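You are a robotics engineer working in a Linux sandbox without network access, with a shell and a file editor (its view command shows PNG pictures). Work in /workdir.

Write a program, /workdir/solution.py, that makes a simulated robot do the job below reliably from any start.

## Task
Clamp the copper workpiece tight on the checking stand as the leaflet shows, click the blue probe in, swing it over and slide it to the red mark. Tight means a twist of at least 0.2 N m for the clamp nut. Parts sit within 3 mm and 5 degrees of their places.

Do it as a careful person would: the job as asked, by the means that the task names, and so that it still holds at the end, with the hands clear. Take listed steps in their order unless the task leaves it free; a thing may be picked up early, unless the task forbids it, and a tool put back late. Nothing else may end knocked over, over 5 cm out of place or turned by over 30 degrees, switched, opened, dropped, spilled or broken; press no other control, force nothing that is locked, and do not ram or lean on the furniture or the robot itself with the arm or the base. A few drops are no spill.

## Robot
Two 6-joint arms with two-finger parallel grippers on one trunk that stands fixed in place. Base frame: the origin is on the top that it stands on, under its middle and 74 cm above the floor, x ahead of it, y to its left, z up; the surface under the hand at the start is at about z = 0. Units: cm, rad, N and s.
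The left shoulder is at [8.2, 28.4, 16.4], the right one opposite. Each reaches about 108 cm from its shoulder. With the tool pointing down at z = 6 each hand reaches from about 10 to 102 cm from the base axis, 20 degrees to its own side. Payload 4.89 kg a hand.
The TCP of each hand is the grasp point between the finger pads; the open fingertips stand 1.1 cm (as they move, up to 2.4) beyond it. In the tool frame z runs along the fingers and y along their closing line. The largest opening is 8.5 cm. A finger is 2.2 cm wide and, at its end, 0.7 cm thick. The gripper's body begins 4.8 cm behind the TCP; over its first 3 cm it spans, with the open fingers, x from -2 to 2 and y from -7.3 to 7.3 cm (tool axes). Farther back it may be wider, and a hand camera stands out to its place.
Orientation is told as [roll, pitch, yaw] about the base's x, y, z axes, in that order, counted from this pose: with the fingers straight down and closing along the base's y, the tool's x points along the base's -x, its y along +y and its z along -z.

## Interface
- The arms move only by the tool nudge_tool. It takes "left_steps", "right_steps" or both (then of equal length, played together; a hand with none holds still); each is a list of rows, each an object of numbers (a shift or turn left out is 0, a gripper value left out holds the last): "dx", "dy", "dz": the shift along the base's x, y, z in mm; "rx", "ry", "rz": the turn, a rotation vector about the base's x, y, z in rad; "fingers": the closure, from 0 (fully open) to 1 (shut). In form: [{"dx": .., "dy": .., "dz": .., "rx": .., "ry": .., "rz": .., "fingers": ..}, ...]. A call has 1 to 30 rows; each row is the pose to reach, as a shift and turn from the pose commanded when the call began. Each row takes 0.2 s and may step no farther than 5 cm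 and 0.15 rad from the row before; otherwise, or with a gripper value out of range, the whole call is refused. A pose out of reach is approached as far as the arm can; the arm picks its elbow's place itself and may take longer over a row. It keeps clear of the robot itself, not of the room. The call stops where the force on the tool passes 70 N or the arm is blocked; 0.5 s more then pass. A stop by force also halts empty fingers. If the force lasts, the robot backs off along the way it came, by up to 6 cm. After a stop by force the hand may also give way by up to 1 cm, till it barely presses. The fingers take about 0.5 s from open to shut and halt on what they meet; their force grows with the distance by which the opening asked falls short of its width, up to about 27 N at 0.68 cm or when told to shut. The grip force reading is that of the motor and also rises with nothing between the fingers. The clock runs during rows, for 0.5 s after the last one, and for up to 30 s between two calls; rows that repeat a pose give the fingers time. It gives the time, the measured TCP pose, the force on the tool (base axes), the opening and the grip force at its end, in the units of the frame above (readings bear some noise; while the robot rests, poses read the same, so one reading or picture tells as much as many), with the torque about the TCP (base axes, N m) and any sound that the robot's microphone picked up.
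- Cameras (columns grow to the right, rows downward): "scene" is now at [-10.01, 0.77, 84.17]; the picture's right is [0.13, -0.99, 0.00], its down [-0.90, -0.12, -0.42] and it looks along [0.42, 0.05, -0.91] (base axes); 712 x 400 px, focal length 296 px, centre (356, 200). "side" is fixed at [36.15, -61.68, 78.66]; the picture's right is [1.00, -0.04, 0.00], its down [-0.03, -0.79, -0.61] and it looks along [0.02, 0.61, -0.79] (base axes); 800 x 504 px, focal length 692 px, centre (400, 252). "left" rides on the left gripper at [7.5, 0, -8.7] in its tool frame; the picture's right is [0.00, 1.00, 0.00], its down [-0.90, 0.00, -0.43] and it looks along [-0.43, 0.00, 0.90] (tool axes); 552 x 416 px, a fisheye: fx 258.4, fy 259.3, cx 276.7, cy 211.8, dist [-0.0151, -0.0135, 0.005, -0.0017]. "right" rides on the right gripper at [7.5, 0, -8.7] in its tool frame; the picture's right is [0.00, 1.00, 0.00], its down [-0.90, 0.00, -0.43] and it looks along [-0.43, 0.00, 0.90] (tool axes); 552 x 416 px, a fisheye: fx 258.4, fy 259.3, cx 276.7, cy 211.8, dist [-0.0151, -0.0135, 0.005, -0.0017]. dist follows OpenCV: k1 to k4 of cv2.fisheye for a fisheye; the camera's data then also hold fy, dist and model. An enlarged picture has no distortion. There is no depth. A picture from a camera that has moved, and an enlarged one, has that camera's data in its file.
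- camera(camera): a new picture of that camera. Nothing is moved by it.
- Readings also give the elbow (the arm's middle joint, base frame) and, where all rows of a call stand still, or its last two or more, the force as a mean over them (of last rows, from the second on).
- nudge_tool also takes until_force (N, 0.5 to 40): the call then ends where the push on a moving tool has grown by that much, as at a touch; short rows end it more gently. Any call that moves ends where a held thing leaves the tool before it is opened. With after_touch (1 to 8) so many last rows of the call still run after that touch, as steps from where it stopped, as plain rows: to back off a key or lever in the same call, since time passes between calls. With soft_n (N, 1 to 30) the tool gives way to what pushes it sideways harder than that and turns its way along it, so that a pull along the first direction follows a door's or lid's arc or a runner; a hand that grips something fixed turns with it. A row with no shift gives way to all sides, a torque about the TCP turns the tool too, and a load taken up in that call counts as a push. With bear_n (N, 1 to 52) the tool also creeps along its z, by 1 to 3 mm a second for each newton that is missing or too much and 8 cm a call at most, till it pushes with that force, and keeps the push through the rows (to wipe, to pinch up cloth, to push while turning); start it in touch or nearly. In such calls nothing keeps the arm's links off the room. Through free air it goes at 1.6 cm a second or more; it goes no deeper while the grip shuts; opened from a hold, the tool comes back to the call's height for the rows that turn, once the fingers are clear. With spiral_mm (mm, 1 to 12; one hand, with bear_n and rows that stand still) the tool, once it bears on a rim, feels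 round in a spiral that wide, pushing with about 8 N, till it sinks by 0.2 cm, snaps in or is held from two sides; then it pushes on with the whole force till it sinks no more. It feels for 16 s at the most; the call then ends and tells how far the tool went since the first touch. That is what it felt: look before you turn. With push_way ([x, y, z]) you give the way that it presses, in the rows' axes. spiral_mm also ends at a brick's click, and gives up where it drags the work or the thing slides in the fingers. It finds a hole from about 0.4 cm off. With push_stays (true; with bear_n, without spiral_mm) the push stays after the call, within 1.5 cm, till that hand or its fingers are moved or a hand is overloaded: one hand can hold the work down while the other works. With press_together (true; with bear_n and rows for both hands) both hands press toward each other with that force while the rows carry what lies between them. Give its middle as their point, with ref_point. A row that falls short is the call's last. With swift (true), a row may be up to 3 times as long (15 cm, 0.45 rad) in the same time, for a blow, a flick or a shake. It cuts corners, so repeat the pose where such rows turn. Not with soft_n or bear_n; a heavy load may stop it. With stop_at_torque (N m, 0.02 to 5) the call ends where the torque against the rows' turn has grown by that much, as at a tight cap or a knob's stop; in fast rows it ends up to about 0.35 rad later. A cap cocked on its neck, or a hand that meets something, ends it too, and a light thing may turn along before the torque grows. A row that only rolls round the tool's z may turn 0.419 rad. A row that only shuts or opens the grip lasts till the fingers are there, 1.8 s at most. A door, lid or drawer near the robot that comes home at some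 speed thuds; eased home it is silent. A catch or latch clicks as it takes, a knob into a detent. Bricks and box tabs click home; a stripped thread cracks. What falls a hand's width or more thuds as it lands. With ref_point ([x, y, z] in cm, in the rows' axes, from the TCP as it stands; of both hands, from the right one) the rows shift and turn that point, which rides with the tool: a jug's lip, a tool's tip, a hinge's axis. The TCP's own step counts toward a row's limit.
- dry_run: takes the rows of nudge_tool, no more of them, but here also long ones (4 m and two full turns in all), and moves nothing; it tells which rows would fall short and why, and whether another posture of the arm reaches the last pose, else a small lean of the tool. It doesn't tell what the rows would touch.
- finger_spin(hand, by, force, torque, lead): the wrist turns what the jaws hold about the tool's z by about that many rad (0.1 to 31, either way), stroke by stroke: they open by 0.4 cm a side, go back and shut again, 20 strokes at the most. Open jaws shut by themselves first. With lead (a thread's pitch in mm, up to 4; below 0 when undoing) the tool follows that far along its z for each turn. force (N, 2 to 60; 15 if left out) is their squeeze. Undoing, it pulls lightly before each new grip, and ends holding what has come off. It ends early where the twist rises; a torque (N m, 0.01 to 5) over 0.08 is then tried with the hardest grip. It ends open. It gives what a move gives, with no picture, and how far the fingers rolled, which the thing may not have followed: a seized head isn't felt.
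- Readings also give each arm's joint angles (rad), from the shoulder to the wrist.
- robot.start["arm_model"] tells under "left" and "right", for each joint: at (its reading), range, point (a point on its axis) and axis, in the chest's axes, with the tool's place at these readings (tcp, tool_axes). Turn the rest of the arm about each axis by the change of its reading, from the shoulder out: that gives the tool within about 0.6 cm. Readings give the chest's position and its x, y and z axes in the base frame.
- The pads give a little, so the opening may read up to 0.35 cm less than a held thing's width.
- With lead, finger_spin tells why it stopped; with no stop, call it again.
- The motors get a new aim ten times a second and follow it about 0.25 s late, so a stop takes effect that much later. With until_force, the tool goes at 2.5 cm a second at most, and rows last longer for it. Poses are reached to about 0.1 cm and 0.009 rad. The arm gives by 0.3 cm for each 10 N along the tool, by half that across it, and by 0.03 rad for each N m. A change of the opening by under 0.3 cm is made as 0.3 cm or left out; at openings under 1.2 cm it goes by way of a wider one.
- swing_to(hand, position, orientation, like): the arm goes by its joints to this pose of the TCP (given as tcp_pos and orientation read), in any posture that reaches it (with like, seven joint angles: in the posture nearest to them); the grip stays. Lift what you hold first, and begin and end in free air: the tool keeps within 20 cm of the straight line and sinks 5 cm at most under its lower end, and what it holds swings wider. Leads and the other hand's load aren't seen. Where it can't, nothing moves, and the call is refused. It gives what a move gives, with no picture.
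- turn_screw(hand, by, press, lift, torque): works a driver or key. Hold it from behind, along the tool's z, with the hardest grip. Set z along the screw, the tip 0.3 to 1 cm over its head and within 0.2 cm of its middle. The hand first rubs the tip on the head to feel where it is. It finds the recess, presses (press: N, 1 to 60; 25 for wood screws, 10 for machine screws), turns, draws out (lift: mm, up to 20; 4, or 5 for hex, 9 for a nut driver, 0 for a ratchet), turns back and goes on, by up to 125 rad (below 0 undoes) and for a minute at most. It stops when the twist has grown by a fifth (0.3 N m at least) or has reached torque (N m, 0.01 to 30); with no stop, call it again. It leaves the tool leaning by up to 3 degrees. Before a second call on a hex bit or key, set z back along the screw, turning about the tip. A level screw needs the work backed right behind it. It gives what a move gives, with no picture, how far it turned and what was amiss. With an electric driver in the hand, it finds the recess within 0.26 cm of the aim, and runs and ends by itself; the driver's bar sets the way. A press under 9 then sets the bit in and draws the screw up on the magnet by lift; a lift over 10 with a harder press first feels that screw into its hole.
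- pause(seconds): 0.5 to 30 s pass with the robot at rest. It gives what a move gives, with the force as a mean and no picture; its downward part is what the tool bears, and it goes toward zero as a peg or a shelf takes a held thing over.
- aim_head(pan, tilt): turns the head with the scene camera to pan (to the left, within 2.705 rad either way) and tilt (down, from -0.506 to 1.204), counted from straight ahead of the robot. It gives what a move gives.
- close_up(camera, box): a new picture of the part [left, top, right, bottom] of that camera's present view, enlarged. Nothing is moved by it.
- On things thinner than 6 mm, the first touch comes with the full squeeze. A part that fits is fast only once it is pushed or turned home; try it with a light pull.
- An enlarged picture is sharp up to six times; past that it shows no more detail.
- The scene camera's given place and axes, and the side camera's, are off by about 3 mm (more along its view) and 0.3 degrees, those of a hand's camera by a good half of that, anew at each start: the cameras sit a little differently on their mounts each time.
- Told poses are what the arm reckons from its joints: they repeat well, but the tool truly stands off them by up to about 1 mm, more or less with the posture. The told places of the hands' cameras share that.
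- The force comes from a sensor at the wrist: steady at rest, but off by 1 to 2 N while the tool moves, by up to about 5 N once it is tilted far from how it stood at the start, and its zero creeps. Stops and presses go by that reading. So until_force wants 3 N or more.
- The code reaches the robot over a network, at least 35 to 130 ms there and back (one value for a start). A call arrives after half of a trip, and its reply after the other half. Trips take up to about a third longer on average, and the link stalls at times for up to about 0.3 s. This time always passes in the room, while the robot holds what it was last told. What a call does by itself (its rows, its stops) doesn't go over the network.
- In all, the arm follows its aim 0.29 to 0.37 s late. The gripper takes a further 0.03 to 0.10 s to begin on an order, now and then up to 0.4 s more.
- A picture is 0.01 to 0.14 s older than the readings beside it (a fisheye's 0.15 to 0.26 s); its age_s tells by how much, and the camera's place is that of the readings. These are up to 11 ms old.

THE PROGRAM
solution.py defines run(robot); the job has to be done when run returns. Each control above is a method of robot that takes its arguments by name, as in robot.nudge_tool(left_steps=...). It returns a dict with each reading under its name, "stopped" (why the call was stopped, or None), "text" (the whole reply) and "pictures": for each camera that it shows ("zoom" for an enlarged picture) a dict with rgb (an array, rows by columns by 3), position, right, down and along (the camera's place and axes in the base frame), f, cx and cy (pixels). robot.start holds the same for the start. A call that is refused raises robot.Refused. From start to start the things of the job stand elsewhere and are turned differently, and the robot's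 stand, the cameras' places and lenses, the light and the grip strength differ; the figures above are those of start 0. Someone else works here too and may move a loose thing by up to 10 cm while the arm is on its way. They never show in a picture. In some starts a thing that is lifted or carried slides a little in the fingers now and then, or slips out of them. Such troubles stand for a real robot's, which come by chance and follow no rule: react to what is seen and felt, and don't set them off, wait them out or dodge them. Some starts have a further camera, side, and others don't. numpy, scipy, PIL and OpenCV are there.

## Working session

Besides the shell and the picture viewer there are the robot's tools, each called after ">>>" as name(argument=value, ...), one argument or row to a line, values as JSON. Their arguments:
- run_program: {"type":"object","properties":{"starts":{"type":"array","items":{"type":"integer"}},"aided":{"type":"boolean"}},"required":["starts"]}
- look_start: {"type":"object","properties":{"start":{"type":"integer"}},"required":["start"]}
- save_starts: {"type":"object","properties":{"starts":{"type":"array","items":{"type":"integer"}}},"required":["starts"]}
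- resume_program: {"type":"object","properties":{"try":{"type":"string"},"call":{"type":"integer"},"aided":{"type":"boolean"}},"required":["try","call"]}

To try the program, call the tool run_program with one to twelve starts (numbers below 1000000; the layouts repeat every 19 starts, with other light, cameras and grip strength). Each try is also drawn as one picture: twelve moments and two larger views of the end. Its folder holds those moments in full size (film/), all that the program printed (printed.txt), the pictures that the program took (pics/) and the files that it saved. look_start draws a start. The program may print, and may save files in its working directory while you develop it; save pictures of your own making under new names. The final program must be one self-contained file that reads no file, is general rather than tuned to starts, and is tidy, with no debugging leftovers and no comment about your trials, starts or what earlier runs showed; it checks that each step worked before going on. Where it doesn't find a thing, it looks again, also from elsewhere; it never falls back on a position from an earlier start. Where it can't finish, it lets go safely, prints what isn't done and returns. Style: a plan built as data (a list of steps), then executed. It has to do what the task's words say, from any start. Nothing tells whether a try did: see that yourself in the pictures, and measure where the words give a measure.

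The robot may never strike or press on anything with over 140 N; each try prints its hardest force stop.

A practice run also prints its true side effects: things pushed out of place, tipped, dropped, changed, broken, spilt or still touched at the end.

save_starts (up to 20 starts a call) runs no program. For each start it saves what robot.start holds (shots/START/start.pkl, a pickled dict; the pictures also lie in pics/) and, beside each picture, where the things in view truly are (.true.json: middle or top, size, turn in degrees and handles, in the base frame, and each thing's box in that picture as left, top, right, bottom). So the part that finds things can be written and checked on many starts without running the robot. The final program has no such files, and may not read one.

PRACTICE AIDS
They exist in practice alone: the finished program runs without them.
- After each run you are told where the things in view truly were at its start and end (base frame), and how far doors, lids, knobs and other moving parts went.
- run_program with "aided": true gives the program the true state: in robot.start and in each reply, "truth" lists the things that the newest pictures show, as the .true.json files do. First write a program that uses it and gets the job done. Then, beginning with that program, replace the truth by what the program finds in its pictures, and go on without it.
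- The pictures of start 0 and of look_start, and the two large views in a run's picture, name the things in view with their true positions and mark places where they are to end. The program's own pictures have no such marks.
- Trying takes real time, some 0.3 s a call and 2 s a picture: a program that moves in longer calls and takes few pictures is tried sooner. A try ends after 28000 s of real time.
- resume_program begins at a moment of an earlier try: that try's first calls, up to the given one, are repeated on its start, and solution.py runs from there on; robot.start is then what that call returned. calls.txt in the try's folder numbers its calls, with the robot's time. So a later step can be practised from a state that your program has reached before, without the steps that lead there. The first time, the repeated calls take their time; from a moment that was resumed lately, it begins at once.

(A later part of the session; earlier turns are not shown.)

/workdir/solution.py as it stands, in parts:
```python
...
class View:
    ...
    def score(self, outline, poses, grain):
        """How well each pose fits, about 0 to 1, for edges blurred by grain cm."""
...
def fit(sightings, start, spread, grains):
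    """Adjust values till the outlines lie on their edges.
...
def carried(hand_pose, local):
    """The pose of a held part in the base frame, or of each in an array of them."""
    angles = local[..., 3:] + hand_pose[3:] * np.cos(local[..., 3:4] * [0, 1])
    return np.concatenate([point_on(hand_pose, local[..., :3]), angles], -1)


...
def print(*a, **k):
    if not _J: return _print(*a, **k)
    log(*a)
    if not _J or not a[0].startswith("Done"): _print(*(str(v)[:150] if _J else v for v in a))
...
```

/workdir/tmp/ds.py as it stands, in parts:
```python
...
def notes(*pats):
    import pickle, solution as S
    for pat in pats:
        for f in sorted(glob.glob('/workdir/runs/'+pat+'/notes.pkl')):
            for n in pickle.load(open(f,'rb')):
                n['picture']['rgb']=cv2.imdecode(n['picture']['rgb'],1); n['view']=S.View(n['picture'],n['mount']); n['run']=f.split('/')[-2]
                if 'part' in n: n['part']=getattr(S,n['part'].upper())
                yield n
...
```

>>> run_program(
  starts=[399,400,401,402,403,404,405,406,407,408,409,410],
)

```text
start 399: the program ran to its end; ended at 814 s after 384 calls; force stops 0; side effects: none; picture: runs/059_start399/film.png
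truly, at the start (base frame, cm): locating pin middle [25.7, 2.0, 1.5], turned 126.0 degrees; locating pin middle [15.8, -13.4, 1.5], turned -63.0 degrees; copper test workpiece middle [22.8, -8.9, 0.8], turned -103.0 degrees; clamp washer middle [44.5, 10.5, 2.1], turned -90.0 degrees; clamp nut middle [24.5, 27.4, 0.8], turned -8.0 degrees; gauging probe middle [27.0, -23.0, 6.6], turned -90.0 degrees; probe leaflet middle [57.9, -9.2, 13.3], turned -90.0 degrees; swing arm middle [42.3, -15.3, 8.0], turned to 80.0 degrees (shut 0.0, open 80.0); probe slide middle [40.9, -16.8, 7.9], slid to 0.0 (shut 0.0, open 4.2); notebook middle [60.0, 35.0, 0.7], turned -84.0 degrees
truly, at the end (base frame, cm): locating pin middle [33.0, -10.3, 2.1], turned 125.0 degrees; locating pin middle [33.0, -0.7, 2.1], turned 17.0 degrees; copper test workpiece middle [33.0, -5.5, 2.8], turned -90.0 degrees; clamp washer middle [32.9, -3.9, 3.4], turned -159.0 degrees; clamp nut middle [33.0, -3.9, 4.3], turned 177.0 degrees; gauging probe middle [33.0, -7.7, 9.8], turned -170.0 degrees; probe leaflet middle [57.9, -9.2, 13.3], turned -90.0 degrees; swing arm middle [37.6, -10.1, 8.0], turned to 0.1 degrees (shut 0.0, open 80.0); probe slide middle [33.0, -9.1, 7.9], slid to 2.81 (shut 0.0, open 4.2)
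truly, parts that move: swing arm turns from 0 (shut) to 80 (open) degrees: 80 at the start, -0 to 80 on the way, 0.1 at the end; probe slide slides from 0 (shut) to 42 (open) mm: 0 at the start, 0 to 28.1 on the way, 28.1 at the end
The job is done.

start 400: the program ran to its end; ended at 872 s after 373 calls; force stops 0; side effects: none; picture: runs/059_start400/film.png
truly, at the start (base frame, cm): locating pin middle [15.1, -9.7, 1.5], turned 178.0 degrees; locating pin middle [22.9, -2.1, 1.5], turned -150.0 degrees; copper test workpiece middle [17.3, 6.2, 0.8], turned -111.0 degrees; clamp washer middle [44.5, 5.5, 2.1], turned -90.0 degrees; clamp nut middle [36.4, 17.6, 0.8], turned -95.0 degrees; gauging probe middle [27.0, -28.0, 6.6], turned -90.0 degrees; probe leaflet middle [60.8, -5.4, 13.3], turned -87.0 degrees; swing arm middle [42.3, -20.3, 8.0], turned to 80.0 degrees (shut 0.0, open 80.0); probe slide middle [40.9, -21.8, 7.9], slid to 0.0 (shut 0.0, open 4.2); notebook middle [60.0, 30.0, 0.7], turned -84.0 degrees
truly, at the end (base frame, cm): locating pin middle [33.0, -5.7, 2.1], turned -112.0 degrees; locating pin middle [33.0, -15.3, 2.1], turned -150.0 degrees; copper test workpiece middle [33.0, -10.5, 2.8], turned -90.0 degrees; clamp washer middle [32.9, -8.9, 3.4], turned -138.0 degrees; clamp nut middle [33.0, -8.9, 4.3], turned 71.0 degrees; gauging probe middle [33.0, -12.7, 9.8], turned -169.0 degrees; swing arm middle [37.6, -15.1, 8.0], turned to 0.1 degrees (shut 0.0, open 80.0); probe slide middle [33.0, -14.1, 7.9], slid to 2.79 (shut 0.0, open 4.2); probe leaflet middle [60.8, -5.4, 13.3], turned -87.0 degrees
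truly, parts that move: swing arm turns from 0 (shut) to 80 (open) degrees: 80 at the start, -0 to 80 on the way, 0.1 at the end; probe slide slides from 0 (shut) to 42 (open) mm: 0 at the start, 0 to 27.9 on the way, 27.9 at the end
The job is done.

start 401: the program ran to its end; ended at 805 s after 352 calls; force stops 0; side effects: none; picture: runs/059_start401/film.png
truly, at the start (base frame, cm): locating pin middle [20.2, -3.2, 1.5], turned 68.0 degrees; locating pin middle [29.3, -16.7, 1.5], turned 95.0 degrees; copper test workpiece middle [18.5, 14.2, 0.8], turned -24.0 degrees; clamp washer middle [44.5, 10.5, 2.1], turned -90.0 degrees; clamp nut middle [48.1, 20.5, 0.8], turned -152.0 degrees; gauging probe middle [27.0, -23.0, 6.6], turned -90.0 degrees; probe leaflet middle [57.9, -11.9, 13.3], turned -88.0 degrees; swing arm middle [42.3, -15.3, 8.0], turned to 80.0 degrees (shut 0.0, open 80.0); probe slide middle [40.9, -16.8, 7.9], slid to 0.0 (shut 0.0, open 4.2); notebook middle [60.0, 35.0, 0.7], turned -84.0 degrees
truly, at the end (base frame, cm): locating pin middle [33.0, -0.7, 2.1], turned 124.0 degrees; locating pin middle [33.0, -10.3, 2.1], turned 97.0 degrees; copper test workpiece middle [33.0, -5.4, 2.8], turned -90.0 degrees; clamp washer middle [32.9, -3.9, 3.4], turned -149.0 degrees; clamp nut middle [33.0, -3.9, 4.3], turned 37.0 degrees; gauging probe middle [32.9, -7.7, 9.8], turned -170.0 degrees; probe leaflet middle [57.9, -11.9, 13.3], turned -88.0 degrees; swing arm middle [37.6, -10.1, 8.0], turned to 0.1 degrees (shut 0.0, open 80.0); probe slide middle [32.9, -9.1, 7.9], slid to 2.86 (shut 0.0, open 4.2)
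truly, parts that move: swing arm turns from 0 (shut) to 80 (open) degrees: 80 at the start, -0 to 80 on the way, 0.1 at the end; probe slide slides from 0 (shut) to 42 (open) mm: 0 at the start, 0 to 28.6 on the way, 28.6 at the end
The job is done.

start 402: the program ran to its end; ended at 957 s after 435 calls; force stops 0; side effects: none; picture: runs/059_start402/film.png
truly, at the start (base frame, cm): locating pin middle [35.7, 9.6, 1.5], turned -165.0 degrees; locating pin middle [20.5, -13.6, 1.5], turned -37.0 degrees; copper test workpiece middle [33.5, 27.7, 0.8], turned -6.0 degrees; clamp washer middle [44.5, 10.5, 2.1], turned -90.0 degrees; clamp nut middle [23.7, 3.5, 0.8], turned -105.0 degrees; gauging probe middle [27.0, -23.0, 6.6], turned -90.0 degrees; probe leaflet middle [59.5, -5.9, 13.3], turned -91.0 degrees; swing arm middle [42.3, -15.3, 8.0], turned to 80.0 degrees (shut 0.0, open 80.0); probe slide middle [40.9, -16.8, 7.9], slid to 0.0 (shut 0.0, open 4.2); notebook middle [60.0, 35.0, 0.7], turned -84.0 degrees
truly, at the end (base frame, cm): locating pin middle [33.0, -10.3, 2.1], turned -169.0 degrees; locating pin middle [33.0, -0.7, 2.1], turned 31.0 degrees; copper test workpiece middle [33.0, -5.4, 2.8], turned -90.0 degrees; clamp washer middle [33.0, -3.9, 3.4], turned -150.0 degrees; clamp nut middle [33.0, -3.9, 4.3], turned 79.0 degrees; gauging probe middle [33.0, -7.7, 9.8], turned -169.0 degrees; swing arm middle [37.6, -10.1, 8.0], turned to 0.1 degrees (shut 0.0, open 80.0); probe leaflet middle [59.5, -5.9, 13.3], turned -91.0 degrees; probe slide middle [33.0, -9.1, 7.9], slid to 2.78 (shut 0.0, open 4.2)
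truly, parts that move: swing arm turns from 0 (shut) to 80 (open) degrees: 80 at the start, -0 to 80 on the way, 0.1 at the end; probe slide slides from 0 (shut) to 42 (open) mm: 0 at the start, 0 to 27.8 on the way, 27.8 at the end
Setback while trying to lay the workpiece on the pins: the fingers did not get round the workpiece.
The job is done.

start 403: the program ran to its end; ended at 759 s after 355 calls; force stops 0; side effects: none; picture: runs/059_start403/film.png
truly, at the start (base frame, cm): locating pin middle [26.1, -9.7, 1.5], turned 64.0 degrees; locating pin middle [41.1, 7.8, 1.5], turned -87.0 degrees; copper test workpiece middle [12.3, 8.2, 0.8], turned 45.0 degrees; clamp washer middle [44.5, 10.5, 2.1], turned -90.0 degrees; clamp nut middle [21.0, 1.5, 0.8], turned 89.0 degrees; gauging probe middle [27.0, -23.0, 6.6], turned -90.0 degrees; probe leaflet middle [60.4, -14.8, 13.3], turned -96.0 degrees; swing arm middle [42.3, -15.3, 8.0], turned to 80.0 degrees (shut 0.0, open 80.0); notebook middle [60.0, 35.0, 0.7], turned -84.0 degrees; probe slide middle [40.9, -16.8, 7.9], slid to 0.0 (shut 0.0, open 4.2)
truly, at the end (base frame, cm): locating pin middle [33.0, -10.3, 2.1], turned 62.0 degrees; locating pin middle [33.0, -0.7, 2.1], turned 180.0 degrees; copper test workpiece middle [33.0, -5.4, 2.8], turned -90.0 degrees; clamp washer middle [33.0, -3.9, 3.4], turned -149.0 degrees; clamp nut middle [33.0, -3.9, 4.3], turned -68.0 degrees; gauging probe middle [32.9, -7.7, 9.8], turned -170.0 degrees; probe leaflet middle [60.4, -14.8, 13.3], turned -96.0 degrees; swing arm middle [37.6, -10.1, 8.0], turned to 0.1 degrees (shut 0.0, open 80.0); probe slide middle [32.9, -9.1, 7.9], slid to 2.86 (shut 0.0, open 4.2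)
truly, parts that move: swing arm turns from 0 (shut) to 80 (open) degrees: 80 at the start, -0 to 80 on the way, 0.1 at the end; probe slide slides from 0 (shut) to 42 (open) mm: 0 at the start, 0 to 28.6 on the way, 28.6 at the end
The job is done.

start 404: the program ran to its end; ended at 775 s after 349 calls; force stops 0; side effects: none; picture: runs/059_start404/film.png
truly, at the start (base frame, cm): locating pin middle [36.0, 34.3, 1.5], turned 78.0 degrees; locating pin middle [27.8, 26.8, 1.5], turned -104.0 degrees; copper test workpiece middle [17.7, 6.1, 0.8], turned -111.0 degrees; clamp washer middle [39.5, 15.5, 2.1], turned -90.0 degrees; clamp nut middle [47.2, 17.9, 0.8], turned 7.0 degrees; gauging probe middle [22.0, -18.0, 6.6], turned -90.0 degrees; probe leaflet middle [52.8, -12.8, 13.3], turned -96.0 degrees; notebook middle [55.0, 40.0, 0.7], turned -84.0 degrees; swing arm middle [37.3, -10.3, 8.0], turned to 80.0 degrees (shut 0.0, open 80.0); probe slide middle [35.9, -11.8, 7.9], slid to 0.0 (shut 0.0, open 4.2)
truly, at the end (base frame, cm): locating pin middle [28.0, -5.3, 2.1], turned 79.0 degrees; locating pin middle [28.0, 4.3, 2.1], turned -169.0 degrees; copper test workpiece middle [27.9, -0.5, 2.8], turned -90.0 degrees; clamp washer middle [28.0, 1.1, 3.4], turned -150.0 degrees; clamp nut middle [28.0, 1.1, 4.3], turned -173.0 degrees; gauging probe middle [28.0, -2.7, 9.8], turned -171.0 degrees; probe leaflet middle [52.8, -12.8, 13.3], turned -96.0 degrees; swing arm middle [32.6, -5.1, 8.0], turned to 0.1 degrees (shut 0.0, open 80.0)
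truly, parts that move: swing arm turns from 0 (shut) to 80 (open) degrees: 80 at the start, -0 to 80 on the way, 0.1 at the end; probe slide slides from 0 (shut) to 42 (open) mm: 0 at the start, 0 to 28.3 on the way, 28.3 at the end
The job is done.

start 405: the program ran to its end; ended at 1054 s after 526 calls; force stops 0; side effects: none; picture: runs/059_start405/film.png
truly, at the start (base frame, cm): locating pin middle [41.4, 12.3, 1.5], turned -6.0 degrees; locating pin middle [22.0, -12.5, 0.5], turned -117.0 degrees; copper test workpiece middle [26.2, 23.1, 0.8], turned -79.0 degrees; clamp washer middle [39.5, 5.5, 2.1], turned -90.0 degrees; clamp nut middle [32.3, 3.1, 0.8], turned 31.0 degrees; gauging probe middle [22.0, -28.0, 6.6], turned -90.0 degrees; probe leaflet middle [55.5, -13.2, 13.3], turned -90.0 degrees; swing arm middle [37.3, -20.3, 8.0], turned to 80.0 degrees (shut 0.0, open 80.0); probe slide middle [35.9, -21.8, 7.9], slid to 0.0 (shut 0.0, open 4.2); notebook middle [55.0, 30.0, 0.7], turned -84.0 degrees
truly, at the end (base frame, cm): locating pin middle [28.0, -15.3, 2.1], turned -10.0 degrees; locating pin middle [28.0, -5.7, 2.1], turned 41.0 degrees; copper test workpiece middle [28.0, -10.4, 2.8], turned -90.0 degrees; clamp washer middle [28.0, -8.9, 3.4], turned -138.0 degrees; clamp nut middle [28.0, -8.9, 4.3], turned -134.0 degrees; gauging probe middle [28.1, -12.7, 9.8], turned -170.0 degrees; probe leaflet middle [55.5, -13.2, 13.3], turned -90.0 degrees; swing arm middle [32.6, -15.1, 8.0], turned to 0.1 degrees (shut 0.0, open 80.0); probe slide middle [28.1, -14.1, 7.9], slid to 2.74 (shut 0.0, open 4.2); notebook middle [55.0, 30.0, 0.7], turned -84.0 degrees
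truly, parts that move: swing arm turns from 0 (shut) to 80 (open) degrees: 80 at the start, -0 to 80 on the way, 0.1 at the end; probe slide slides from 0 (shut) to 42 (open) mm: 0 at the start, 0 to 27.4 on the way, 27.4 at the end
Setback while trying to put in the second pin: the pin has slipped in the fingers.
Setback while trying to lay the workpiece on the pins: the workpiece has slipped in the fingers.
The job is done.

start 406: the program ran to its end; ended at 848 s after 387 calls; force stops 0; side effects: none; picture: runs/059_start406/film.png
truly, at the start (base frame, cm): locating pin middle [25.8, 21.8, 1.5], turned -112.0 degrees; locating pin middle [44.2, 16.4, 1.5], turned 36.0 degrees; copper test workpiece middle [19.9, -13.2, 0.8], turned -49.0 degrees; clamp washer middle [44.5, 10.5, 2.1], turned -90.0 degrees; clamp nut middle [10.0, -1.2, 0.8], turned 76.0 degrees; gauging probe middle [27.0, -23.0, 6.6], turned -90.0 degrees; swing arm middle [42.3, -15.3, 8.0], turned to 80.0 degrees (shut 0.0, open 80.0); probe slide middle [40.9, -16.8, 7.9], slid to 0.0 (shut 0.0, open 4.2); probe leaflet middle [58.2, 1.3, 13.3], turned -91.0 degrees; notebook middle [60.0, 35.0, 0.7], turned -84.0 degrees
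truly, at the end (base frame, cm): locating pin middle [33.0, -0.7, 2.1], turned -179.0 degrees; locating pin middle [33.0, -10.3, 2.1], turned 37.0 degrees; copper test workpiece middle [33.0, -5.4, 2.8], turned -90.0 degrees; clamp washer middle [33.0, -3.8, 3.4], turned -171.0 degrees; clamp nut middle [33.0, -3.9, 4.3], turned 53.0 degrees; gauging probe middle [33.0, -7.7, 9.8], turned -170.0 degrees; swing arm middle [37.6, -10.1, 8.0], turned to 0.1 degrees (shut 0.0, open 80.0); probe slide middle [33.0, -9.1, 7.9], slid to 2.78 (shut 0.0, open 4.2); probe leaflet middle [58.2, 1.3, 13.3], turned -91.0 degrees
truly, parts that move: swing arm turns from 0 (shut) to 80 (open) degrees: 80 at the start, -0 to 80 on the way, 0.1 at the end; probe slide slides from 0 (shut) to 42 (open) mm: 0 at the start, 0 to 27.8 on the way, 27.8 at the end
The job is done.

start 407: the program ran to its end; ended at 939 s after 429 calls; force stops 0; side effects: none; picture: runs/059_start407/film.png
truly, at the start (base frame, cm): locating pin middle [56.7, 18.7, 1.5], turned -136.0 degrees; locating pin middle [37.2, -22.4, 1.5], turned -1.0 degrees; copper test workpiece middle [15.7, 2.0, 0.8], turned -165.0 degrees; clamp washer middle [44.5, 5.5, 2.1], turned -90.0 degrees; clamp nut middle [26.2, -4.7, 0.8], turned 55.0 degrees; gauging probe middle [27.0, -28.0, 6.6], turned -90.0 degrees; probe leaflet middle [60.7, -8.4, 13.3], turned -93.0 degrees; swing arm middle [42.3, -20.3, 8.0], turned to 80.0 degrees (shut 0.0, open 80.0); probe slide middle [40.9, -21.8, 7.9], slid to 0.0 (shut 0.0, open 4.2); notebook middle [60.0, 30.0, 0.7], turned -84.0 degrees
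truly, at the end (base frame, cm): locating pin middle [33.0, -5.7, 2.1], turned -56.0 degrees; locating pin middle [33.0, -15.3, 2.1], turned -1.0 degrees; copper test workpiece middle [33.0, -10.4, 2.8], turned -90.0 degrees; clamp washer middle [33.0, -8.8, 3.4], turned -135.0 degrees; clamp nut middle [33.0, -8.9, 4.3], turned -130.0 degrees; gauging probe middle [33.0, -12.7, 9.8], turned -170.0 degrees; swing arm middle [37.6, -15.1, 8.0], turned to 0.1 degrees (shut 0.0, open 80.0); probe slide middle [33.0, -14.1, 7.9], slid to 2.83 (shut 0.0, open 4.2); probe leaflet middle [60.7, -8.4, 13.3], turned -93.0 degrees
truly, parts that move: swing arm turns from 0 (shut) to 80 (open) degrees: 80 at the start, -0 to 80 on the way, 0.1 at the end; probe slide slides from 0 (shut) to 42 (open) mm: 0 at the start, 0 to 28.3 on the way, 28.3 at the end
Setback while trying to put in the second pin: the left hand was stopped on its way: stopped in row 7 (left hand): the held thing left the tool; the c
The job is done.

start 408: the program ran to its end; ended at 867 s after 402 calls; force stops 0; side effects: none; picture: runs/059_start408/film.png
truly, at the start (base frame, cm): locating pin middle [29.5, -20.8, 1.5], turned -46.0 degrees; locating pin middle [23.1, -6.2, 1.5], turned 158.0 degrees; copper test workpiece middle [26.1, 17.3, 0.8], turned -26.0 degrees; clamp washer middle [44.5, 5.5, 2.1], turned -90.0 degrees; clamp nut middle [34.4, 1.0, 0.8], turned 109.0 degrees; gauging probe middle [27.0, -28.0, 6.6], turned -90.0 degrees; probe slide middle [40.9, -21.8, 7.9], slid to 0.0 (shut 0.0, open 4.2); swing arm middle [42.3, -20.3, 8.0], turned to 80.0 degrees (shut 0.0, open 80.0); probe leaflet middle [59.6, -2.6, 13.3], turned -97.0 degrees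; notebook middle [60.0, 30.0, 0.7], turned -84.0 degrees; scrap tray middle [36.0, -50.8, 1.5], turned -90.0 degrees
truly, at the end (base frame, cm): locating pin middle [33.0, -5.7, 2.1], turned 117.0 degrees; locating pin middle [33.0, -15.3, 2.1], turned 157.0 degrees; copper test workpiece middle [33.0, -10.5, 2.8], turned -90.0 degrees; clamp washer middle [33.0, -8.9, 3.4], turned -138.0 degrees; clamp nut middle [33.0, -8.9, 4.3], turned -88.0 degrees; gauging probe middle [33.0, -12.7, 9.8], turned -170.0 degrees; swing arm middle [37.6, -15.1, 8.0], turned to 0.1 degrees (shut 0.0, open 80.0); probe slide middle [33.0, -14.1, 7.9], slid to 2.83 (shut 0.0, open 4.2); probe leaflet middle [59.6, -2.6, 13.3], turned -97.0 degrees
truly, parts that move: probe slide slides from 0 (shut) to 42 (open) mm: 0 at the start, 0 to 28.3 on the way, 28.3 at the end; swing arm turns from 0 (shut) to 80 (open) degrees: 80 at the start, -0 to 80 on the way, 0.1 at the end
Setback while trying to screw the nut on: the left hand was stopped on its way: stopped in row 6 (left hand): the held thing left the tool; the comman
The job is done.

start 409: the program ran to its end; ended at 937 s after 373 calls; force stops 0; side effects: none; picture: runs/059_start409/film.png
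truly, at the start (base frame, cm): locating pin middle [16.8, -8.7, 1.5], turned 10.0 degrees; locating pin middle [22.1, 11.3, 1.5], turned 126.0 degrees; copper test workpiece middle [24.7, -10.0, 0.8], turned 78.0 degrees; clamp washer middle [44.5, 10.5, 2.1], turned -90.0 degrees; clamp nut middle [44.3, 5.4, 0.8], turned -70.0 degrees; gauging probe middle [27.0, -23.0, 6.6], turned -90.0 degrees; probe leaflet middle [59.2, -17.6, 13.3], turned -91.0 degrees; probe slide middle [40.9, -16.8, 7.9], slid to 0.0 (shut 0.0, open 4.2); swing arm middle [42.3, -15.3, 8.0], turned to 80.0 degrees (shut 0.0, open 80.0); scrap tray middle [36.0, -45.8, 1.5], turned -90.0 degrees
truly, at the end (base frame, cm): locating pin middle [33.0, -0.7, 2.1], turned 79.0 degrees; locating pin middle [33.0, -10.3, 2.1], turned 124.0 degrees; copper test workpiece middle [33.0, -5.5, 2.8], turned -90.0 degrees; clamp washer middle [33.0, -3.9, 3.4], turned -174.0 degrees; clamp nut middle [33.0, -3.9, 4.3], turned 105.0 degrees; gauging probe middle [32.9, -7.7, 9.8], turned -170.0 degrees; probe leaflet middle [59.2, -17.6, 13.3], turned -91.0 degrees; swing arm middle [37.6, -10.1, 8.0], turned to 0.2 degrees (shut 0.0, open 80.0); probe slide middle [33.0, -9.1, 7.9], slid to 2.85 (shut 0.0, open 4.2)
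truly, parts that move: probe slide slides from 0 (shut) to 42 (open) mm: 0 at the start, 0 to 28.5 on the way, 28.5 at the end; swing arm turns from 0 (shut) to 80 (open) degrees: 80 at the start, -0 to 80 on the way, 0.2 at the end
The job is done.

start 410: the program ran to its end; ended at 925 s after 418 calls; force stops 0; side effects: none; picture: runs/059_start410/film.png
truly, at the start (base frame, cm): locating pin middle [25.0, 12.6, 1.5], turned -58.0 degrees; locating pin middle [34.3, 6.6, 1.5], turned -180.0 degrees; copper test workpiece middle [21.4, 24.6, 0.8], turned -65.0 degrees; clamp washer middle [44.5, 10.5, 2.1], turned -90.0 degrees; clamp nut middle [30.5, 7.4, 0.8], turned -81.0 degrees; gauging probe middle [27.0, -23.0, 6.6], turned -90.0 degrees; swing arm middle [42.3, -15.3, 8.0], turned to 80.0 degrees (shut 0.0, open 80.0); probe leaflet middle [61.0, -12.6, 13.3], turned -86.0 degrees; probe slide middle [40.9, -16.8, 7.9], slid to 0.0 (shut 0.0, open 4.2); notebook middle [60.0, 35.0, 0.7], turned -84.0 degrees
truly, at the end (base frame, cm): locating pin middle [33.0, -0.7, 2.1], turned -125.0 degrees; locating pin middle [33.0, -10.3, 2.1], turned -180.0 degrees; copper test workpiece middle [33.0, -5.4, 2.8], turned -90.0 degrees; clamp washer middle [33.0, -3.8, 3.4], turned -172.0 degrees; clamp nut middle [33.0, -3.9, 4.3], turned 121.0 degrees; gauging probe middle [33.0, -7.7, 9.8], turned -170.0 degrees; probe leaflet middle [61.0, -12.6, 13.3], turned -86.0 degrees; swing arm middle [37.6, -10.1, 8.0], turned to 0.1 degrees (shut 0.0, open 80.0); probe slide middle [33.0, -9.1, 7.9], slid to 2.75 (shut 0.0, open 4.2)
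truly, parts that move: swing arm turns from 0 (shut) to 80 (open) degrees: 80 at the start, -0 to 80 on the way, 0.1 at the end; probe slide slides from 0 (shut) to 42 (open) mm: 0 at the start, 0 to 27.5 on the way, 27.5 at the end
The job is done.
```

```bash
cd /workdir; for s in 402 405 407 408; do echo == $s; grep -B3 -A9 "Setback" runs/059_start$s/log.txt | grep -v -E "no approach|approach" | cut -c1-170 | head -24; done; echo; grep -h "spin 0" runs/059_start*/log.txt | awk '{print}' | cut -c1-80 | head -5; grep -h -E "^\[.*\] tighten" runs/059_start*/log.txt | cut -c1-40; grep -h "spiral" runs/05[29]_start*/log.txt | cut -c1-150
```

```text
== 402
[146 245] examine workpiece 0.84 [33.63 27.7   0.8   6.17  0.  ] [0.09 0.06 0.   6.28 0.  ] []
[154 266] gripped [33.56 27.67  2.53 -0.11 -0.01] [-0.07 -0.03  0.03 -0.   -0.01] 0.0 [ 0.6 -0.2  0.2] [29.5, 0.0]
[156 268] Setback while trying to lay the workpiece on the pins: the fingers did not get round the workpiece.
[173 281] survey workpiece [(0.7, [40.5, 24.6, 0.8, -0.1, 0.0]), (0.3, [43.7, 24.3, 0.8, 3.0, 0.0])] probe [(0.89, [27.1, -23.1, 6.6, 0.0, 0.0])] nut [(0.97, [23.7, 3.4, 
[181 301] look round [33.63 27.7   0.  ] [(0.84, [40.5, 24.6, 0.8, -0.1, 0.0]), (0.3, [43.7, 24.3, 0.8, 3.0, 0.0])]
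[187 312] examine workpiece 0.77 [40.5  24.65  0.8  -0.08  0.  ] [0.05 0.01 0.   0.   0.  ] []
[195 333] gripped [40.46 24.67  2.56 -0.08 -0.01] [-0.04  0.02  0.06 -0.   -0.01] 4.37 [ 1.  -0.5  0.4] [35.9, 0.1]
[198 336] hold workpiece [ 0.03 -0.   -1.76  0.    0.01] sunk 0.77 [ 0.04  0.03 -0.06  0.    0.  ] askew 0.76 [ 0.05  0.03 -0.06  0.    0.  ] False
[204 348] hold workpiece [ 0.07  0.   -1.82  0.    0.01] sunk 0.73 [ 0.02  0.14 -0.    0.    0.  ] askew 0.8 [-0.1   0.13  0.13  0.    0.01] False
== 405
[154 255] examine pin 0.71 [39.86 18.22  1.5   0.    0.  ] [-0.12  0.2   0.   -2.02  0.  ] []
[162 271] gripped [39.81 18.27  4.33 -0.   -0.01] [-0.05  0.05  0.05 -0.   -0.01] 0.99 [-0.1 -0.6  0.2] [32.0, 0.2]
[163 273] STOP nudge_tool stopped in row 6 (left hand): the held thing left the tool; the commanded pose is now the measured one
[165 274] Setback while trying to put in the second pin: the pin has slipped in the fingers.
[182 286] survey workpiece [(0.85, [26.3, 23.1, 0.8, 4.9, 0.0]), (0.37, [26.9, 19.9, 0.8, 1.8, 0.0])] probe [(0.86, [21.9, -28.1, 6.6, 0.0, 0.0])] nut [(0.79, [32.3, 3.0,
[190 326] look round [39.82 18.25  0.  ] [(0.73, [39.7, 17.1, 0.5, -1.5, 1.6]), (0.32, [43.3, -25.3, 0.5, 1.4, 1.6]), (0.3, [42.9, -14.0, 1.5, 0.0, 0.0]), (0.29, [65.6, 9
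[197 339] examine pin 0.89 [39.87 17.22  0.5   1.59  1.57] [0.2  0.13 0.   3.11 0.  ] []
[205 355] gripped [39.95 15.64  2.66 -1.55  0.8 ] [ 0.04 -0.03  0.07  0.   -0.  ] 0.99 [-0.5 -1.7 -1.2] [31.4, 0.0]
[208 358] hold pin [ 0.43 -0.   -2.64  3.14 -0.77] sunk 0.57 [-0.07 -0.01 -0.01  0.   -0.  ] askew 0.58 [ 0.   -0.01 -0.15  0.   -0.07] False
[214 368] hold pin [ 0.37 -0.   -2.66  3.14 -0.78] sunk 0.55 [ 0.09 -0.05 -0.06  0.    0.  ] askew 0.53 [ 0.12 -0.05 -0.11  0.   -0.02] False
--
[273 461] examine workpiece 0.74 [26.19 23.05  0.8  -1.38  0.  ] [-0.15 -0.04  0.   -6.28  0.  ] []
[281 480] gripped [26.12 23.    2.54 -1.37  0.  ] [-0.07 -0.05  0.04  0.01  0.  ] 4.37 [ 0.4 -1.   0.3] [32.1, 0.2]
[282 482] STOP nudge_tool stopped in row 6 (left hand): the held thing left the tool; the commanded pose is now the measured one
[284 483] Setback while trying to lay the workpiece on the pins: the workpiece has slipped in the fingers.
[302 498] survey workpiece [(0.78, [26.2, 23.2, 0.8, 4.9, 0.0]), (0.38, [26.6, 20.0, 0.8, 1.7, 0.0])] probe [(0.85, [21.9, -28.1, 6.6, 0.0, 0.0])] nut [(0.79, [32.3, 3.0,
[310 518] look round [26.13 23.06  0.  ] [(0.84, [26.1, 23.2, 0.8, -1.4, 0.0]), (0.38, [26.6, 20.0, 0.8, 1.7, 0.0])]
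[316 531] examine workpiece 0.76 [26.02 23.15  0.8  -1.42  0.  ] [-0.03 -0.01  0.   -0.    0.  ] []
[323 550] gripped [25.95 23.11  2.54 -1.42 -0.  ] [-0.07 -0.04  0.04  0.   -0.  ] 4.37 [-1.3  0.4  0.5] [31.3, 0.0]
[326 553] hold workpiece [-0.03  0.   -1.74  0.    0.  ] sunk 0.72 [ 0.09  0.03 -0.1   0.    0.  ] askew 0.71 [-0.05  0.03  0.09  0.    0.02] False
[331 563] hold workpiece [ 0.06  0.   -1.84  0.    0.  ] sunk 0.77 [-0.04  0.03  0.02  0.    0.  ] askew 0.81 [-0.14  0.03  0.12  0.    0.01] False
== 407
[112 199] gripped [56.76 18.65  4.29 -0.8   0.  ] [ 0.07  0.01  0.01 -0.    0.  ] 0.99 [-0.1 -0.1  0.6] [34.3, 0.2]
[115 202] hold pin [-0.03 -0.   -2.79  0.   -0.  ] sunk 0.78 [ 0.03 -0.08  0.    0.    0.  ] askew 0.74 [ 0.1  -0.07 -0.12  0.    0.01] False
[118 208] STOP nudge_tool stopped in row 7 (left hand): the held thing left the tool; the commanded pose is now the measured one
[118 208] Setback while trying to put in the second pin: the left hand was stopped on its way: stopped in row 7 (left hand): the held thing left the tool; the commanded p
[135 222] survey workpiece [(0.74, [15.7, 1.9, 0.8, -2.9, 0.0]), (0.33, [18.4, 2.7, 0.8, 0.3, 0.0]), (0.31, [12.6, 1.1, 0.8, 0.3, 0.0])] probe [(0.82, [27.0, -28.0, 6.6, 
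[143 263] look round [49.99 11.8   0.  ] [(0.75, [51.5, 14.6, 0.5, 0.4, 1.6]), (0.33, [43.0, -25.1, 1.5, 0.0, 0.0]), (0.29, [27.1, 2.1, 1.5, 0.0, 0.0]), (0.28, [47.7, -13
[150 280] examine pin 0.93 [51.6  14.57  0.5   0.37  1.57] [0.06 0.01 0.   0.   0.  ] []
[158 297] gripped [49.95 13.94  2.33 -2.78  1.  ] [-0.04 -0.01 -0.01 -0.    0.  ] 0.95 [ 0.9 -0.7  1.4] [34.7, 0.1]
[161 300] hold pin [ 0.59 -0.   -2.47  3.14 -0.57] sunk 0.51 [ 0.07 -0.   -0.05  0.   -0.  ] askew 0.5 [ 0.21 -0.01 -0.28  0.   -0.07] False
[167 314] hold pin [ 0.66 -0.   -2.53  3.14 -0.57] sunk 0.5 [-0.05 -0.05  0.04  0.   -0.  ] askew 0.53 [ 0.27 -0.04 -0.48  0.   -0.14] True
== 408
[224 365] gripped [34.4   0.96  2.66 -1.59  0.  ] [ 0.01 -0.04 -0.02  0.01  0.  ] 2.59 [0.3 0.  0.3] [43.8, 0.1]
[227 368] hold nut [-0.03 -0.   -1.91  0.   -0.  ] sunk 0.57 [-0.09  0.06 -0.    0.    0.01] askew 0.65 [-0.17  0.07  0.09  0.    0.05] False
[230 373] STOP nudge_tool stopped in row 6 (left hand): the held thing left the tool; the commanded pose is now the measured one
[230 373] Setback while trying to screw the nut on: the left hand was stopped on its way: stopped in row 6 (left hand): the held thing left the tool; the commanded pose i
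[248 389] survey probe [(0.85, [27.1, -28.1, 6.6, 0.0, 0.0])] nut [(0.8, [35.6, 0.3, 0.8, 0.0, 0.0])]
[256 405] look round [33.81 -2.85  0.  ] [(0.88, [35.7, 0.4, 0.8, 0.0, 0.0]), (0.49, [44.1, 4.8, 2.4, 0.0, 3.1])]
[262 418] examine nut 0.89 [35.82  0.41  0.75  0.    0.  ] [0.12 0.04 0.   0.   0.  ] []
[270 435] gripped [35.84  0.37  2.7  -1.59 -0.  ] [ 0.02 -0.04  0.02  0.01 -0.  ] 2.59 [ 0.5 -0.5  0.1] [44.3, 0.0]
[273 438] hold nut [-0.03 -0.   -1.95  0.    0.  ] sunk 0.52 [ 0.01  0.05 -0.01  0.    0.01] askew 0.66 [-0.12  0.05  0.13  0.    0.05] False
[278 445] hold nut [-0.02  0.   -1.96  0.    0.01] sunk 0.61 [-0.03  0.09  0.02  0.    0.  ] askew 0.63 [-0.07  0.09  0.06  0.    0.03] False

[281 521] spin 0.0 [ 0.03  0.08 -0.2   0.57 -0.  ] [ 0.   0.  -0.2]
[282 562] spin 0.0 [ 0.03  0.03 -0.35 -2.   -0.02] [ 0.7  0.9 -0.5]
[283 619] spin 0.38 [ 0.07  0.03 -0.58  0.41  0.02] [ 0.3  0.3 -0.6]
[246 432] spin 0.0 [ 0.11  0.01 -0.16 -2.57 -0.  ] [ 0.5 -0.1 -0.7]
[247 482] spin 0.0 [ 0.11  0.01 -0.41 -2.    0.  ] [-0.1 -0.4 -0.6]
[301 669] tighten 0.38 [32.93 -4.    6.1
[286 725] tighten 0.2 [32.91 -8.98  6.  
[264 658] tighten 0.38 [32.98 -3.81  6.1
[321 765] tighten 0.38 [33.04 -3.87  6.0
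[268 621] tighten 0.26 [33.1  -3.91  6.0
[265 632] tighten 0.38 [28.05  1.14  6.2
[439 915] tighten 0.31 [28.09 -8.84  6.1
[302 707] tighten 0.38 [33.02 -3.92  6.1
[349 801] tighten 0.38 [32.97 -8.84  5.9
[317 727] tighten 0.38 [33.09 -8.84  6.1
[290 791] tighten 0.38 [32.87 -4.02  6.0
[313 745] tighten 0.2 [32.96 -3.95  6.02
[209 365] spiral [ 0.   -0.19 -0.08  0.    0.01] [ 0.7 -0.7  1.4] stopped in row 8 (left hand): it sank and bears again, or is held from two sides; th
[253 425] spiral [ 0.02 -0.19 -0.11  0.    0.02] [ 0.1 -0.5  1. ] stopped in row 8 (left hand): it sank and bears again, or is held from two sides; th
[241 395] spiral [ 0.17 -0.22 -0.12 -0.    0.01] [ 1.1 -0.4  0.2] stopped in row 8 (left hand): it sank and bears again, or is held from two sides; th
[209 347] spiral [ 0.01 -0.18 -0.15  0.    0.01] [ 0.2 -0.3  1.2] stopped in row 8 (left hand): it sank and bears again, or is held from two sides; th
[250 421] spiral [-0.01 -0.18 -0.13  0.    0.01] [ 0.4 -0.3  0.8] stopped in row 8 (left hand): it sank and bears again, or is held from two sides; th
[203 326] spiral [-0.01 -0.2  -0.09 -0.    0.02] [ 0.7 -0.4  0.7] stopped in row 8 (left hand): it sank and bears again, or is held from two sides; th
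[131 225] spiral [ 0.06 -0.24 -0.28  0.   -0.02] [-0.1  0.6  1.7] stopped in row 8 (left hand): it sank and bears again, or is held from two sides; th
[204 336] spiral [ 0.14 -0.13 -0.16  0.    0.01] [ 0.1 -1.   0.3] stopped in row 8 (left hand): it sank and bears again, or is held from two sides; th
[243 408] spiral [ 0.05 -0.14 -0.11  0.    0.02] [ 0.  -0.4  1.2] stopped in row 8 (left hand): it sank and bears again, or is held from two sides; th
```

```bash
cd /workdir && for s in 400 410; do echo == $s; grep -E "spin|tighten|seated nut" runs/059_start$s/log.txt | cut -c1-170; done; grep -B4 -A3 "spiral" runs/05[29]_start*/log.txt | grep -E "hold|touch|seated" | cut -c6-150 | head -40
```

```text
== 400
[246 432] spin text ['fingers rolled: 12.008', 'strokes: 5']
[246 432] spin 0.0 [ 0.11  0.01 -0.16 -2.57 -0.  ] [ 0.5 -0.1 -0.7]
[247 482] spin text ['fingers rolled: 12.008', 'strokes: 5']
[247 482] spin 0.0 [ 0.11  0.01 -0.41 -2.    0.  ] [-0.1 -0.4 -0.6]
[248 541] spin text ['fingers rolled: 12.008', 'strokes: 7']
[248 541] spin 0.0 [ 0.15 -0.08 -0.67 -1.44  0.  ] [-0.4  0.2 -0.4]
[253 599] spin text ['fingers rolled: 12.008', 'strokes: 5']
[253 599] spin 0.0 [ 0.12 -0.02 -0.68 -0.85 -0.01] [-0.7 -0.3 -0.2]
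[258 630] spin text ['fingers rolled: 2.042', 'strokes: 4', 'stopped: it turns too hard, or the strokes slip, at about 0.20 N m']
[258 630] spin 0.2 [ 0.18 -0.02 -0.63 -0.07 -0.  ] [-0.4  0.  -0.5]
[261 632] seated nut 0.84 [0.05 0.06 0.02 0.   0.  ]
[271 661] spin text ['fingers rolled: 2.496', 'strokes: 3']
[276 684] spin text ['fingers rolled: 2.496', 'strokes: 3']
[281 708] spin text ['fingers rolled: 2.496', 'strokes: 3']
[286 725] spin text ['fingers rolled: 0.0', 'strokes: 2', 'stopped: the twist at the wrist rose to the torque asked for']
[286 725] tighten 0.2 [32.91 -8.98  6.   -2.51 -0.  ] [-0.5 -1.  -0.5]
[289 728] seated nut 0.94 [ 0.09 -0.02  0.04  0.    0.  ]
[289 728] Done: tighten the nut.
== 410
[282 509] spin text ['fingers rolled: 12.008', 'strokes: 5']
[282 509] spin 0.0 [-0.03  0.02 -0.31 -2.57 -0.01] [0.3 0.1 0.2]
[283 559] spin text ['fingers rolled: 12.008', 'strokes: 5']
[283 559] spin 0.0 [ 0.01  0.03 -0.49 -2.    0.01] [0.  0.3 0.3]
[284 619] spin text ['fingers rolled: 11.38', 'strokes: 6']
[284 619] spin 0.0 [-0.02  0.07 -0.52 -0.82  0.01] [ 0.7  0.6 -0.1]
[285 649] spin text ['fingers rolled: 2.217', 'strokes: 4', 'stopped: it turns too hard, or the strokes slip, at about 0.20 N m']
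[285 649] spin 0.2 [-0.04  0.05 -0.49 -0.26  0.01] [0.4 0.3 0. ]
[288 651] seated nut 0.86 [0.03 0.05 0.1  0.   0.  ]
[298 682] spin text ['fingers rolled: 2.496', 'strokes: 3']
[303 705] spin text ['fingers rolled: 2.496', 'strokes: 3']
[308 728] spin text ['fingers rolled: 2.496', 'strokes: 2']
[313 745] spin text ['fingers rolled: 0.0', 'strokes: 2', 'stopped: the twist at the wrist rose to the torque asked for']
[313 745] tighten 0.2 [32.96 -3.95  6.02 -2.5   0.01] [0.4 0.6 0.1]
[316 748] seated nut 0.87 [ 0.07 -0.01  0.06  0.    0.  ]
[316 748] Done: tighten the nut.
052_start308/log.txt-[199 346] hold washer [ 0.2   0.   -2.24  0.   -0.  ] sunk 0.78 [-0.02  0.06 -0.01  0.   -0.  ] askew 0.82 [ 0.01  0.05 -0.1
052_start308/log.txt-[205 357] touch [ 0.02 -0.11  0.9  -0.01 -0.  ] [ 0.7 -1.5  0.6] True
052_start308/log.txt-[208 360] hold washer [ 0.17  0.   -2.25  0.   -0.  ] sunk 0.78 [ 0.04  0.07 -0.03  0.   -0.  ] askew 0.94 [ 0.02  0.06 -0.0
052_start308/log.txt-[215 373] seated washer 1.0 [-0.    0.08  0.21  0.    0.  ]
052_start310/log.txt-[244 407] hold washer [ 0.14 -0.   -2.24  0.    0.  ] sunk 0.8 [ 0.08 -0.01 -0.05  0.   -0.  ] askew 0.78 [ 0.11 -0.01 -0.09
052_start310/log.txt-[249 416] touch [ 0.04 -0.09  0.88 -0.    0.01] [ 0.3 -0.7  0.7] True
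052_start310/log.txt-[252 419] hold washer [ 0.22 -0.   -2.29  0.   -0.  ] sunk 0.85 [ 0.02 -0.    0.    0.   -0.  ] askew 1.0 [-0.01 -0.   -0.02
052_start310/log.txt-[259 432] seated washer 1.03 [-0.    0.11  0.2   0.    0.  ]
052_start315/log.txt-[231 375] hold washer [ 0.13  0.   -2.23  0.    0.01] sunk 0.75 [ 0.11 -0.06 -0.04  0.   -0.  ] askew 0.75 [ 0.12 -0.05 -0.1
052_start315/log.txt-[237 385] touch [ 0.01 -0.08  0.96 -0.01  0.  ] [0.6 0.6 0.9] True
052_start315/log.txt-[240 388] hold washer [ 0.24 -0.   -2.27  0.    0.01] sunk 0.8 [-0.05 -0.05  0.    0.   -0.  ] askew 0.89 [-0.04 -0.05 -0.09
052_start315/log.txt-[248 403] seated washer 0.83 [-0.01  0.03  0.08  0.    0.  ]
052_start320/log.txt-[199 328] hold washer [ 0.17  0.   -2.16  0.    0.01] sunk 0.75 [ 0.08  0.02 -0.16  0.   -0.  ] askew 0.73 [ 0.12  0.02 -0.2
052_start320/log.txt-[205 338] touch [ 0.07 -0.03  0.95  0.    0.  ] [-0.1 -0.3  0.7] True
052_start320/log.txt-[208 341] hold washer [ 0.25  0.   -2.32  0.    0.  ] sunk 0.8 [-0.04  0.07  0.04  0.   -0.  ] askew 0.89 [-0.04  0.07 -0.02
052_start320/log.txt-[215 354] seated washer 0.95 [0.   0.05 0.08 0.   0.  ]
059_start402/log.txt-[240 402] hold washer [ 0.01  0.   -2.18  0.   -0.  ] sunk 0.73 [ 0.12  0.07 -0.17  0.    0.  ] askew 0.68 [ 0.17  0.08 -0.2
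059_start402/log.txt-[246 412] touch [-0.01 -0.07  0.98 -0.   -0.  ] [ 0.  -2.3  0.6] True
059_start402/log.txt-[249 415] hold washer [ 0.13  0.   -2.34  0.   -0.  ] sunk 0.74 [-0.03  0.13 -0.05  0.   -0.  ] askew 0.9 [-0.04  0.13 -0.08
059_start402/log.txt-[257 429] seated washer 0.97 [0.04 0.07 0.12 0.   0.  ]
059_start403/log.txt-[196 309] hold washer [ 0.16  0.   -2.24  0.   -0.  ] sunk 0.73 [-0.03  0.07 -0.06  0.   -0.  ] askew 0.73 [ 0.01  0.09 -0.1
059_start403/log.txt-[199 316] touch [-0.   -0.12  0.81 -0.   -0.  ] [ 0.4 -1.1  0.6] True
059_start403/log.txt-[202 320] hold washer [ 0.12  0.   -2.31  0.   -0.  ] sunk 0.75 [ 0.    0.06  0.05  0.   -0.  ] askew 0.89 [ 0.03  0.07 -0.0
059_start403/log.txt-[210 333] seated washer 0.99 [-0.01  0.05  0.15  0.    0.  ]
059_start406/log.txt-[121 202] hold pin [-0.01  0.   -2.79  0.    0.  ] sunk 0.54 [ 0.09  0.04 -0.21  0.    0.  ] askew 0.49 [ 0.07  0.04 -0.28  
059_start406/log.txt-[127 214] touch [-0.01  0.01  1.15  0.    0.  ] [0.3 0.5 0.6] True
059_start406/log.txt-[130 217] hold pin [ 0.08  0.   -3.    0.    0.  ] sunk 0.49 [ 0.07  0.01 -0.1   0.    0.  ] askew 0.61 [-0.04  0.02 -0.06  
059_start406/log.txt-[137 232] seated pin 0.86 [ 0.05 -0.03 -0.05  0.    0.  ]
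059_start408/log.txt-[196 319] hold washer [ 0.12  0.   -2.21  0.    0.01] sunk 0.71 [ 0.08  0.06 -0.1   0.   -0.  ] askew 0.73 [ 0.14  0.07 -0.2
059_start408/log.txt-[200 327] touch [-0.01 -0.05  0.96  0.   -0.  ] [ 0.8 -0.5  0.4] True
059_start408/log.txt-[203 331] hold washer [ 0.2   0.   -2.31  0.    0.  ] sunk 0.78 [-0.16  0.08  0.11  0.   -0.01] askew 0.84 [ 0.01  0.09 -0.1
059_start408/log.txt-[210 343] seated washer 0.91 [0.07 0.06 0.08 0.   0.  ]
059_start410/log.txt-[233 389] hold washer [ 0.15 -0.   -2.24  0.   -0.01] sunk 0.75 [ 0.03  0.03 -0.06  0.   -0.  ] askew 0.73 [ 0.06  0.03 -0.1
059_start410/log.txt-[239 399] touch [ 0.01 -0.05  0.87  0.    0.  ] [-0.1 -1.2  0.6] True
059_start410/log.txt-[242 403] hold washer [ 0.18  0.   -2.3   0.   -0.01] sunk 0.79 [ 0.01  0.03 -0.01  0.   -0.  ] askew 0.88 [ 0.01  0.04 -0.0
059_start410/log.txt-[249 415] seated washer 0.98 [0.01 0.07 0.09 0.   0.  ]
```

```bash
cd /workdir && cat > tmp/t_bias.py <<'E'
import sys; sys.path[:0]=['.','tmp']
from ds import *
import solution as S
res={}
last={}
for n in notes('052_*','059_*'):
    if n['kind']=='examine': last[n['run']]=1
    if n['kind']!='hold' or not last.get(n['run']): continue
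    last[n['run']]=0
    p=n['part']; loc=n['local']
    if abs(loc[4])>0.05 or abs(n['width']-2*p.half[1])>0.4: continue
    v=n['view']; o=p.detail or p.outline
    f=S.fit(lambda q:[(v,o,S.carried(n['hand'],q))],loc,[0.5,0.3,0.5,0,0],(0.08,0.05,0.035,0.03))
    res.setdefault(p.name,[]).append([*(f-loc)[:3], v.score(o,S.carried(n['hand'],f),0.03)[0]])
for k,r in res.items():
    r=np.array(r); print(k,len(r),'median',np.median(r,0),'std',r.std(0))
print(np.array(res['washer']).T)
E
OMP_NUM_THREADS=1 timeout 500 python3 tmp/t_bias.py
```

```text
pin 49 median [ 0.02  0.01 -0.02  0.7 ] std [0.1  0.05 0.17 0.12]
workpiece 24 median [ 0.05  0.03 -0.08  0.76] std [0.06 0.04 0.06 0.06]
washer 25 median [ 0.17  0.01 -0.13  0.65] std [0.04 0.05 0.06 0.07]
nut 28 median [-0.01  0.01  0.02  0.64] std [0.04 0.05 0.04 0.09]
probe 24 median [-0.06  0.01  0.02  0.66] std [0.03 0.05 0.04 0.03]
[[ 0.17  0.16  0.16  0.17  0.23  0.21  0.19  0.16  0.15  0.16  0.2   0.18  0.13  0.16  0.17  0.21  0.19  0.13  0.18  0.17  0.05  0.21  0.23  0.16  0.13]
 [ 0.04 -0.05 -0.04 -0.09  0.02  0.06  0.04  0.04 -0.01  0.03 -0.04  0.04  0.04 -0.05  0.01 -0.01  0.05  0.08 -0.04  0.02 -0.01 -0.05  0.11 -0.09 -0.02]
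 [-0.1  -0.12 -0.04 -0.15 -0.16 -0.18 -0.18 -0.15 -0.1  -0.12 -0.13 -0.13 -0.1  -0.11 -0.14 -0.11 -0.17 -0.11 -0.21 -0.19  0.06 -0.21 -0.2  -0.19 -0.13]
 [ 0.79  0.77  0.61  0.64  0.67  0.66  0.83  0.77  0.65  0.69  0.67  0.63  0.61  0.63  0.69  0.52  0.68  0.65  0.61  0.63  0.58  0.7   0.59  0.75  0.65]]
```

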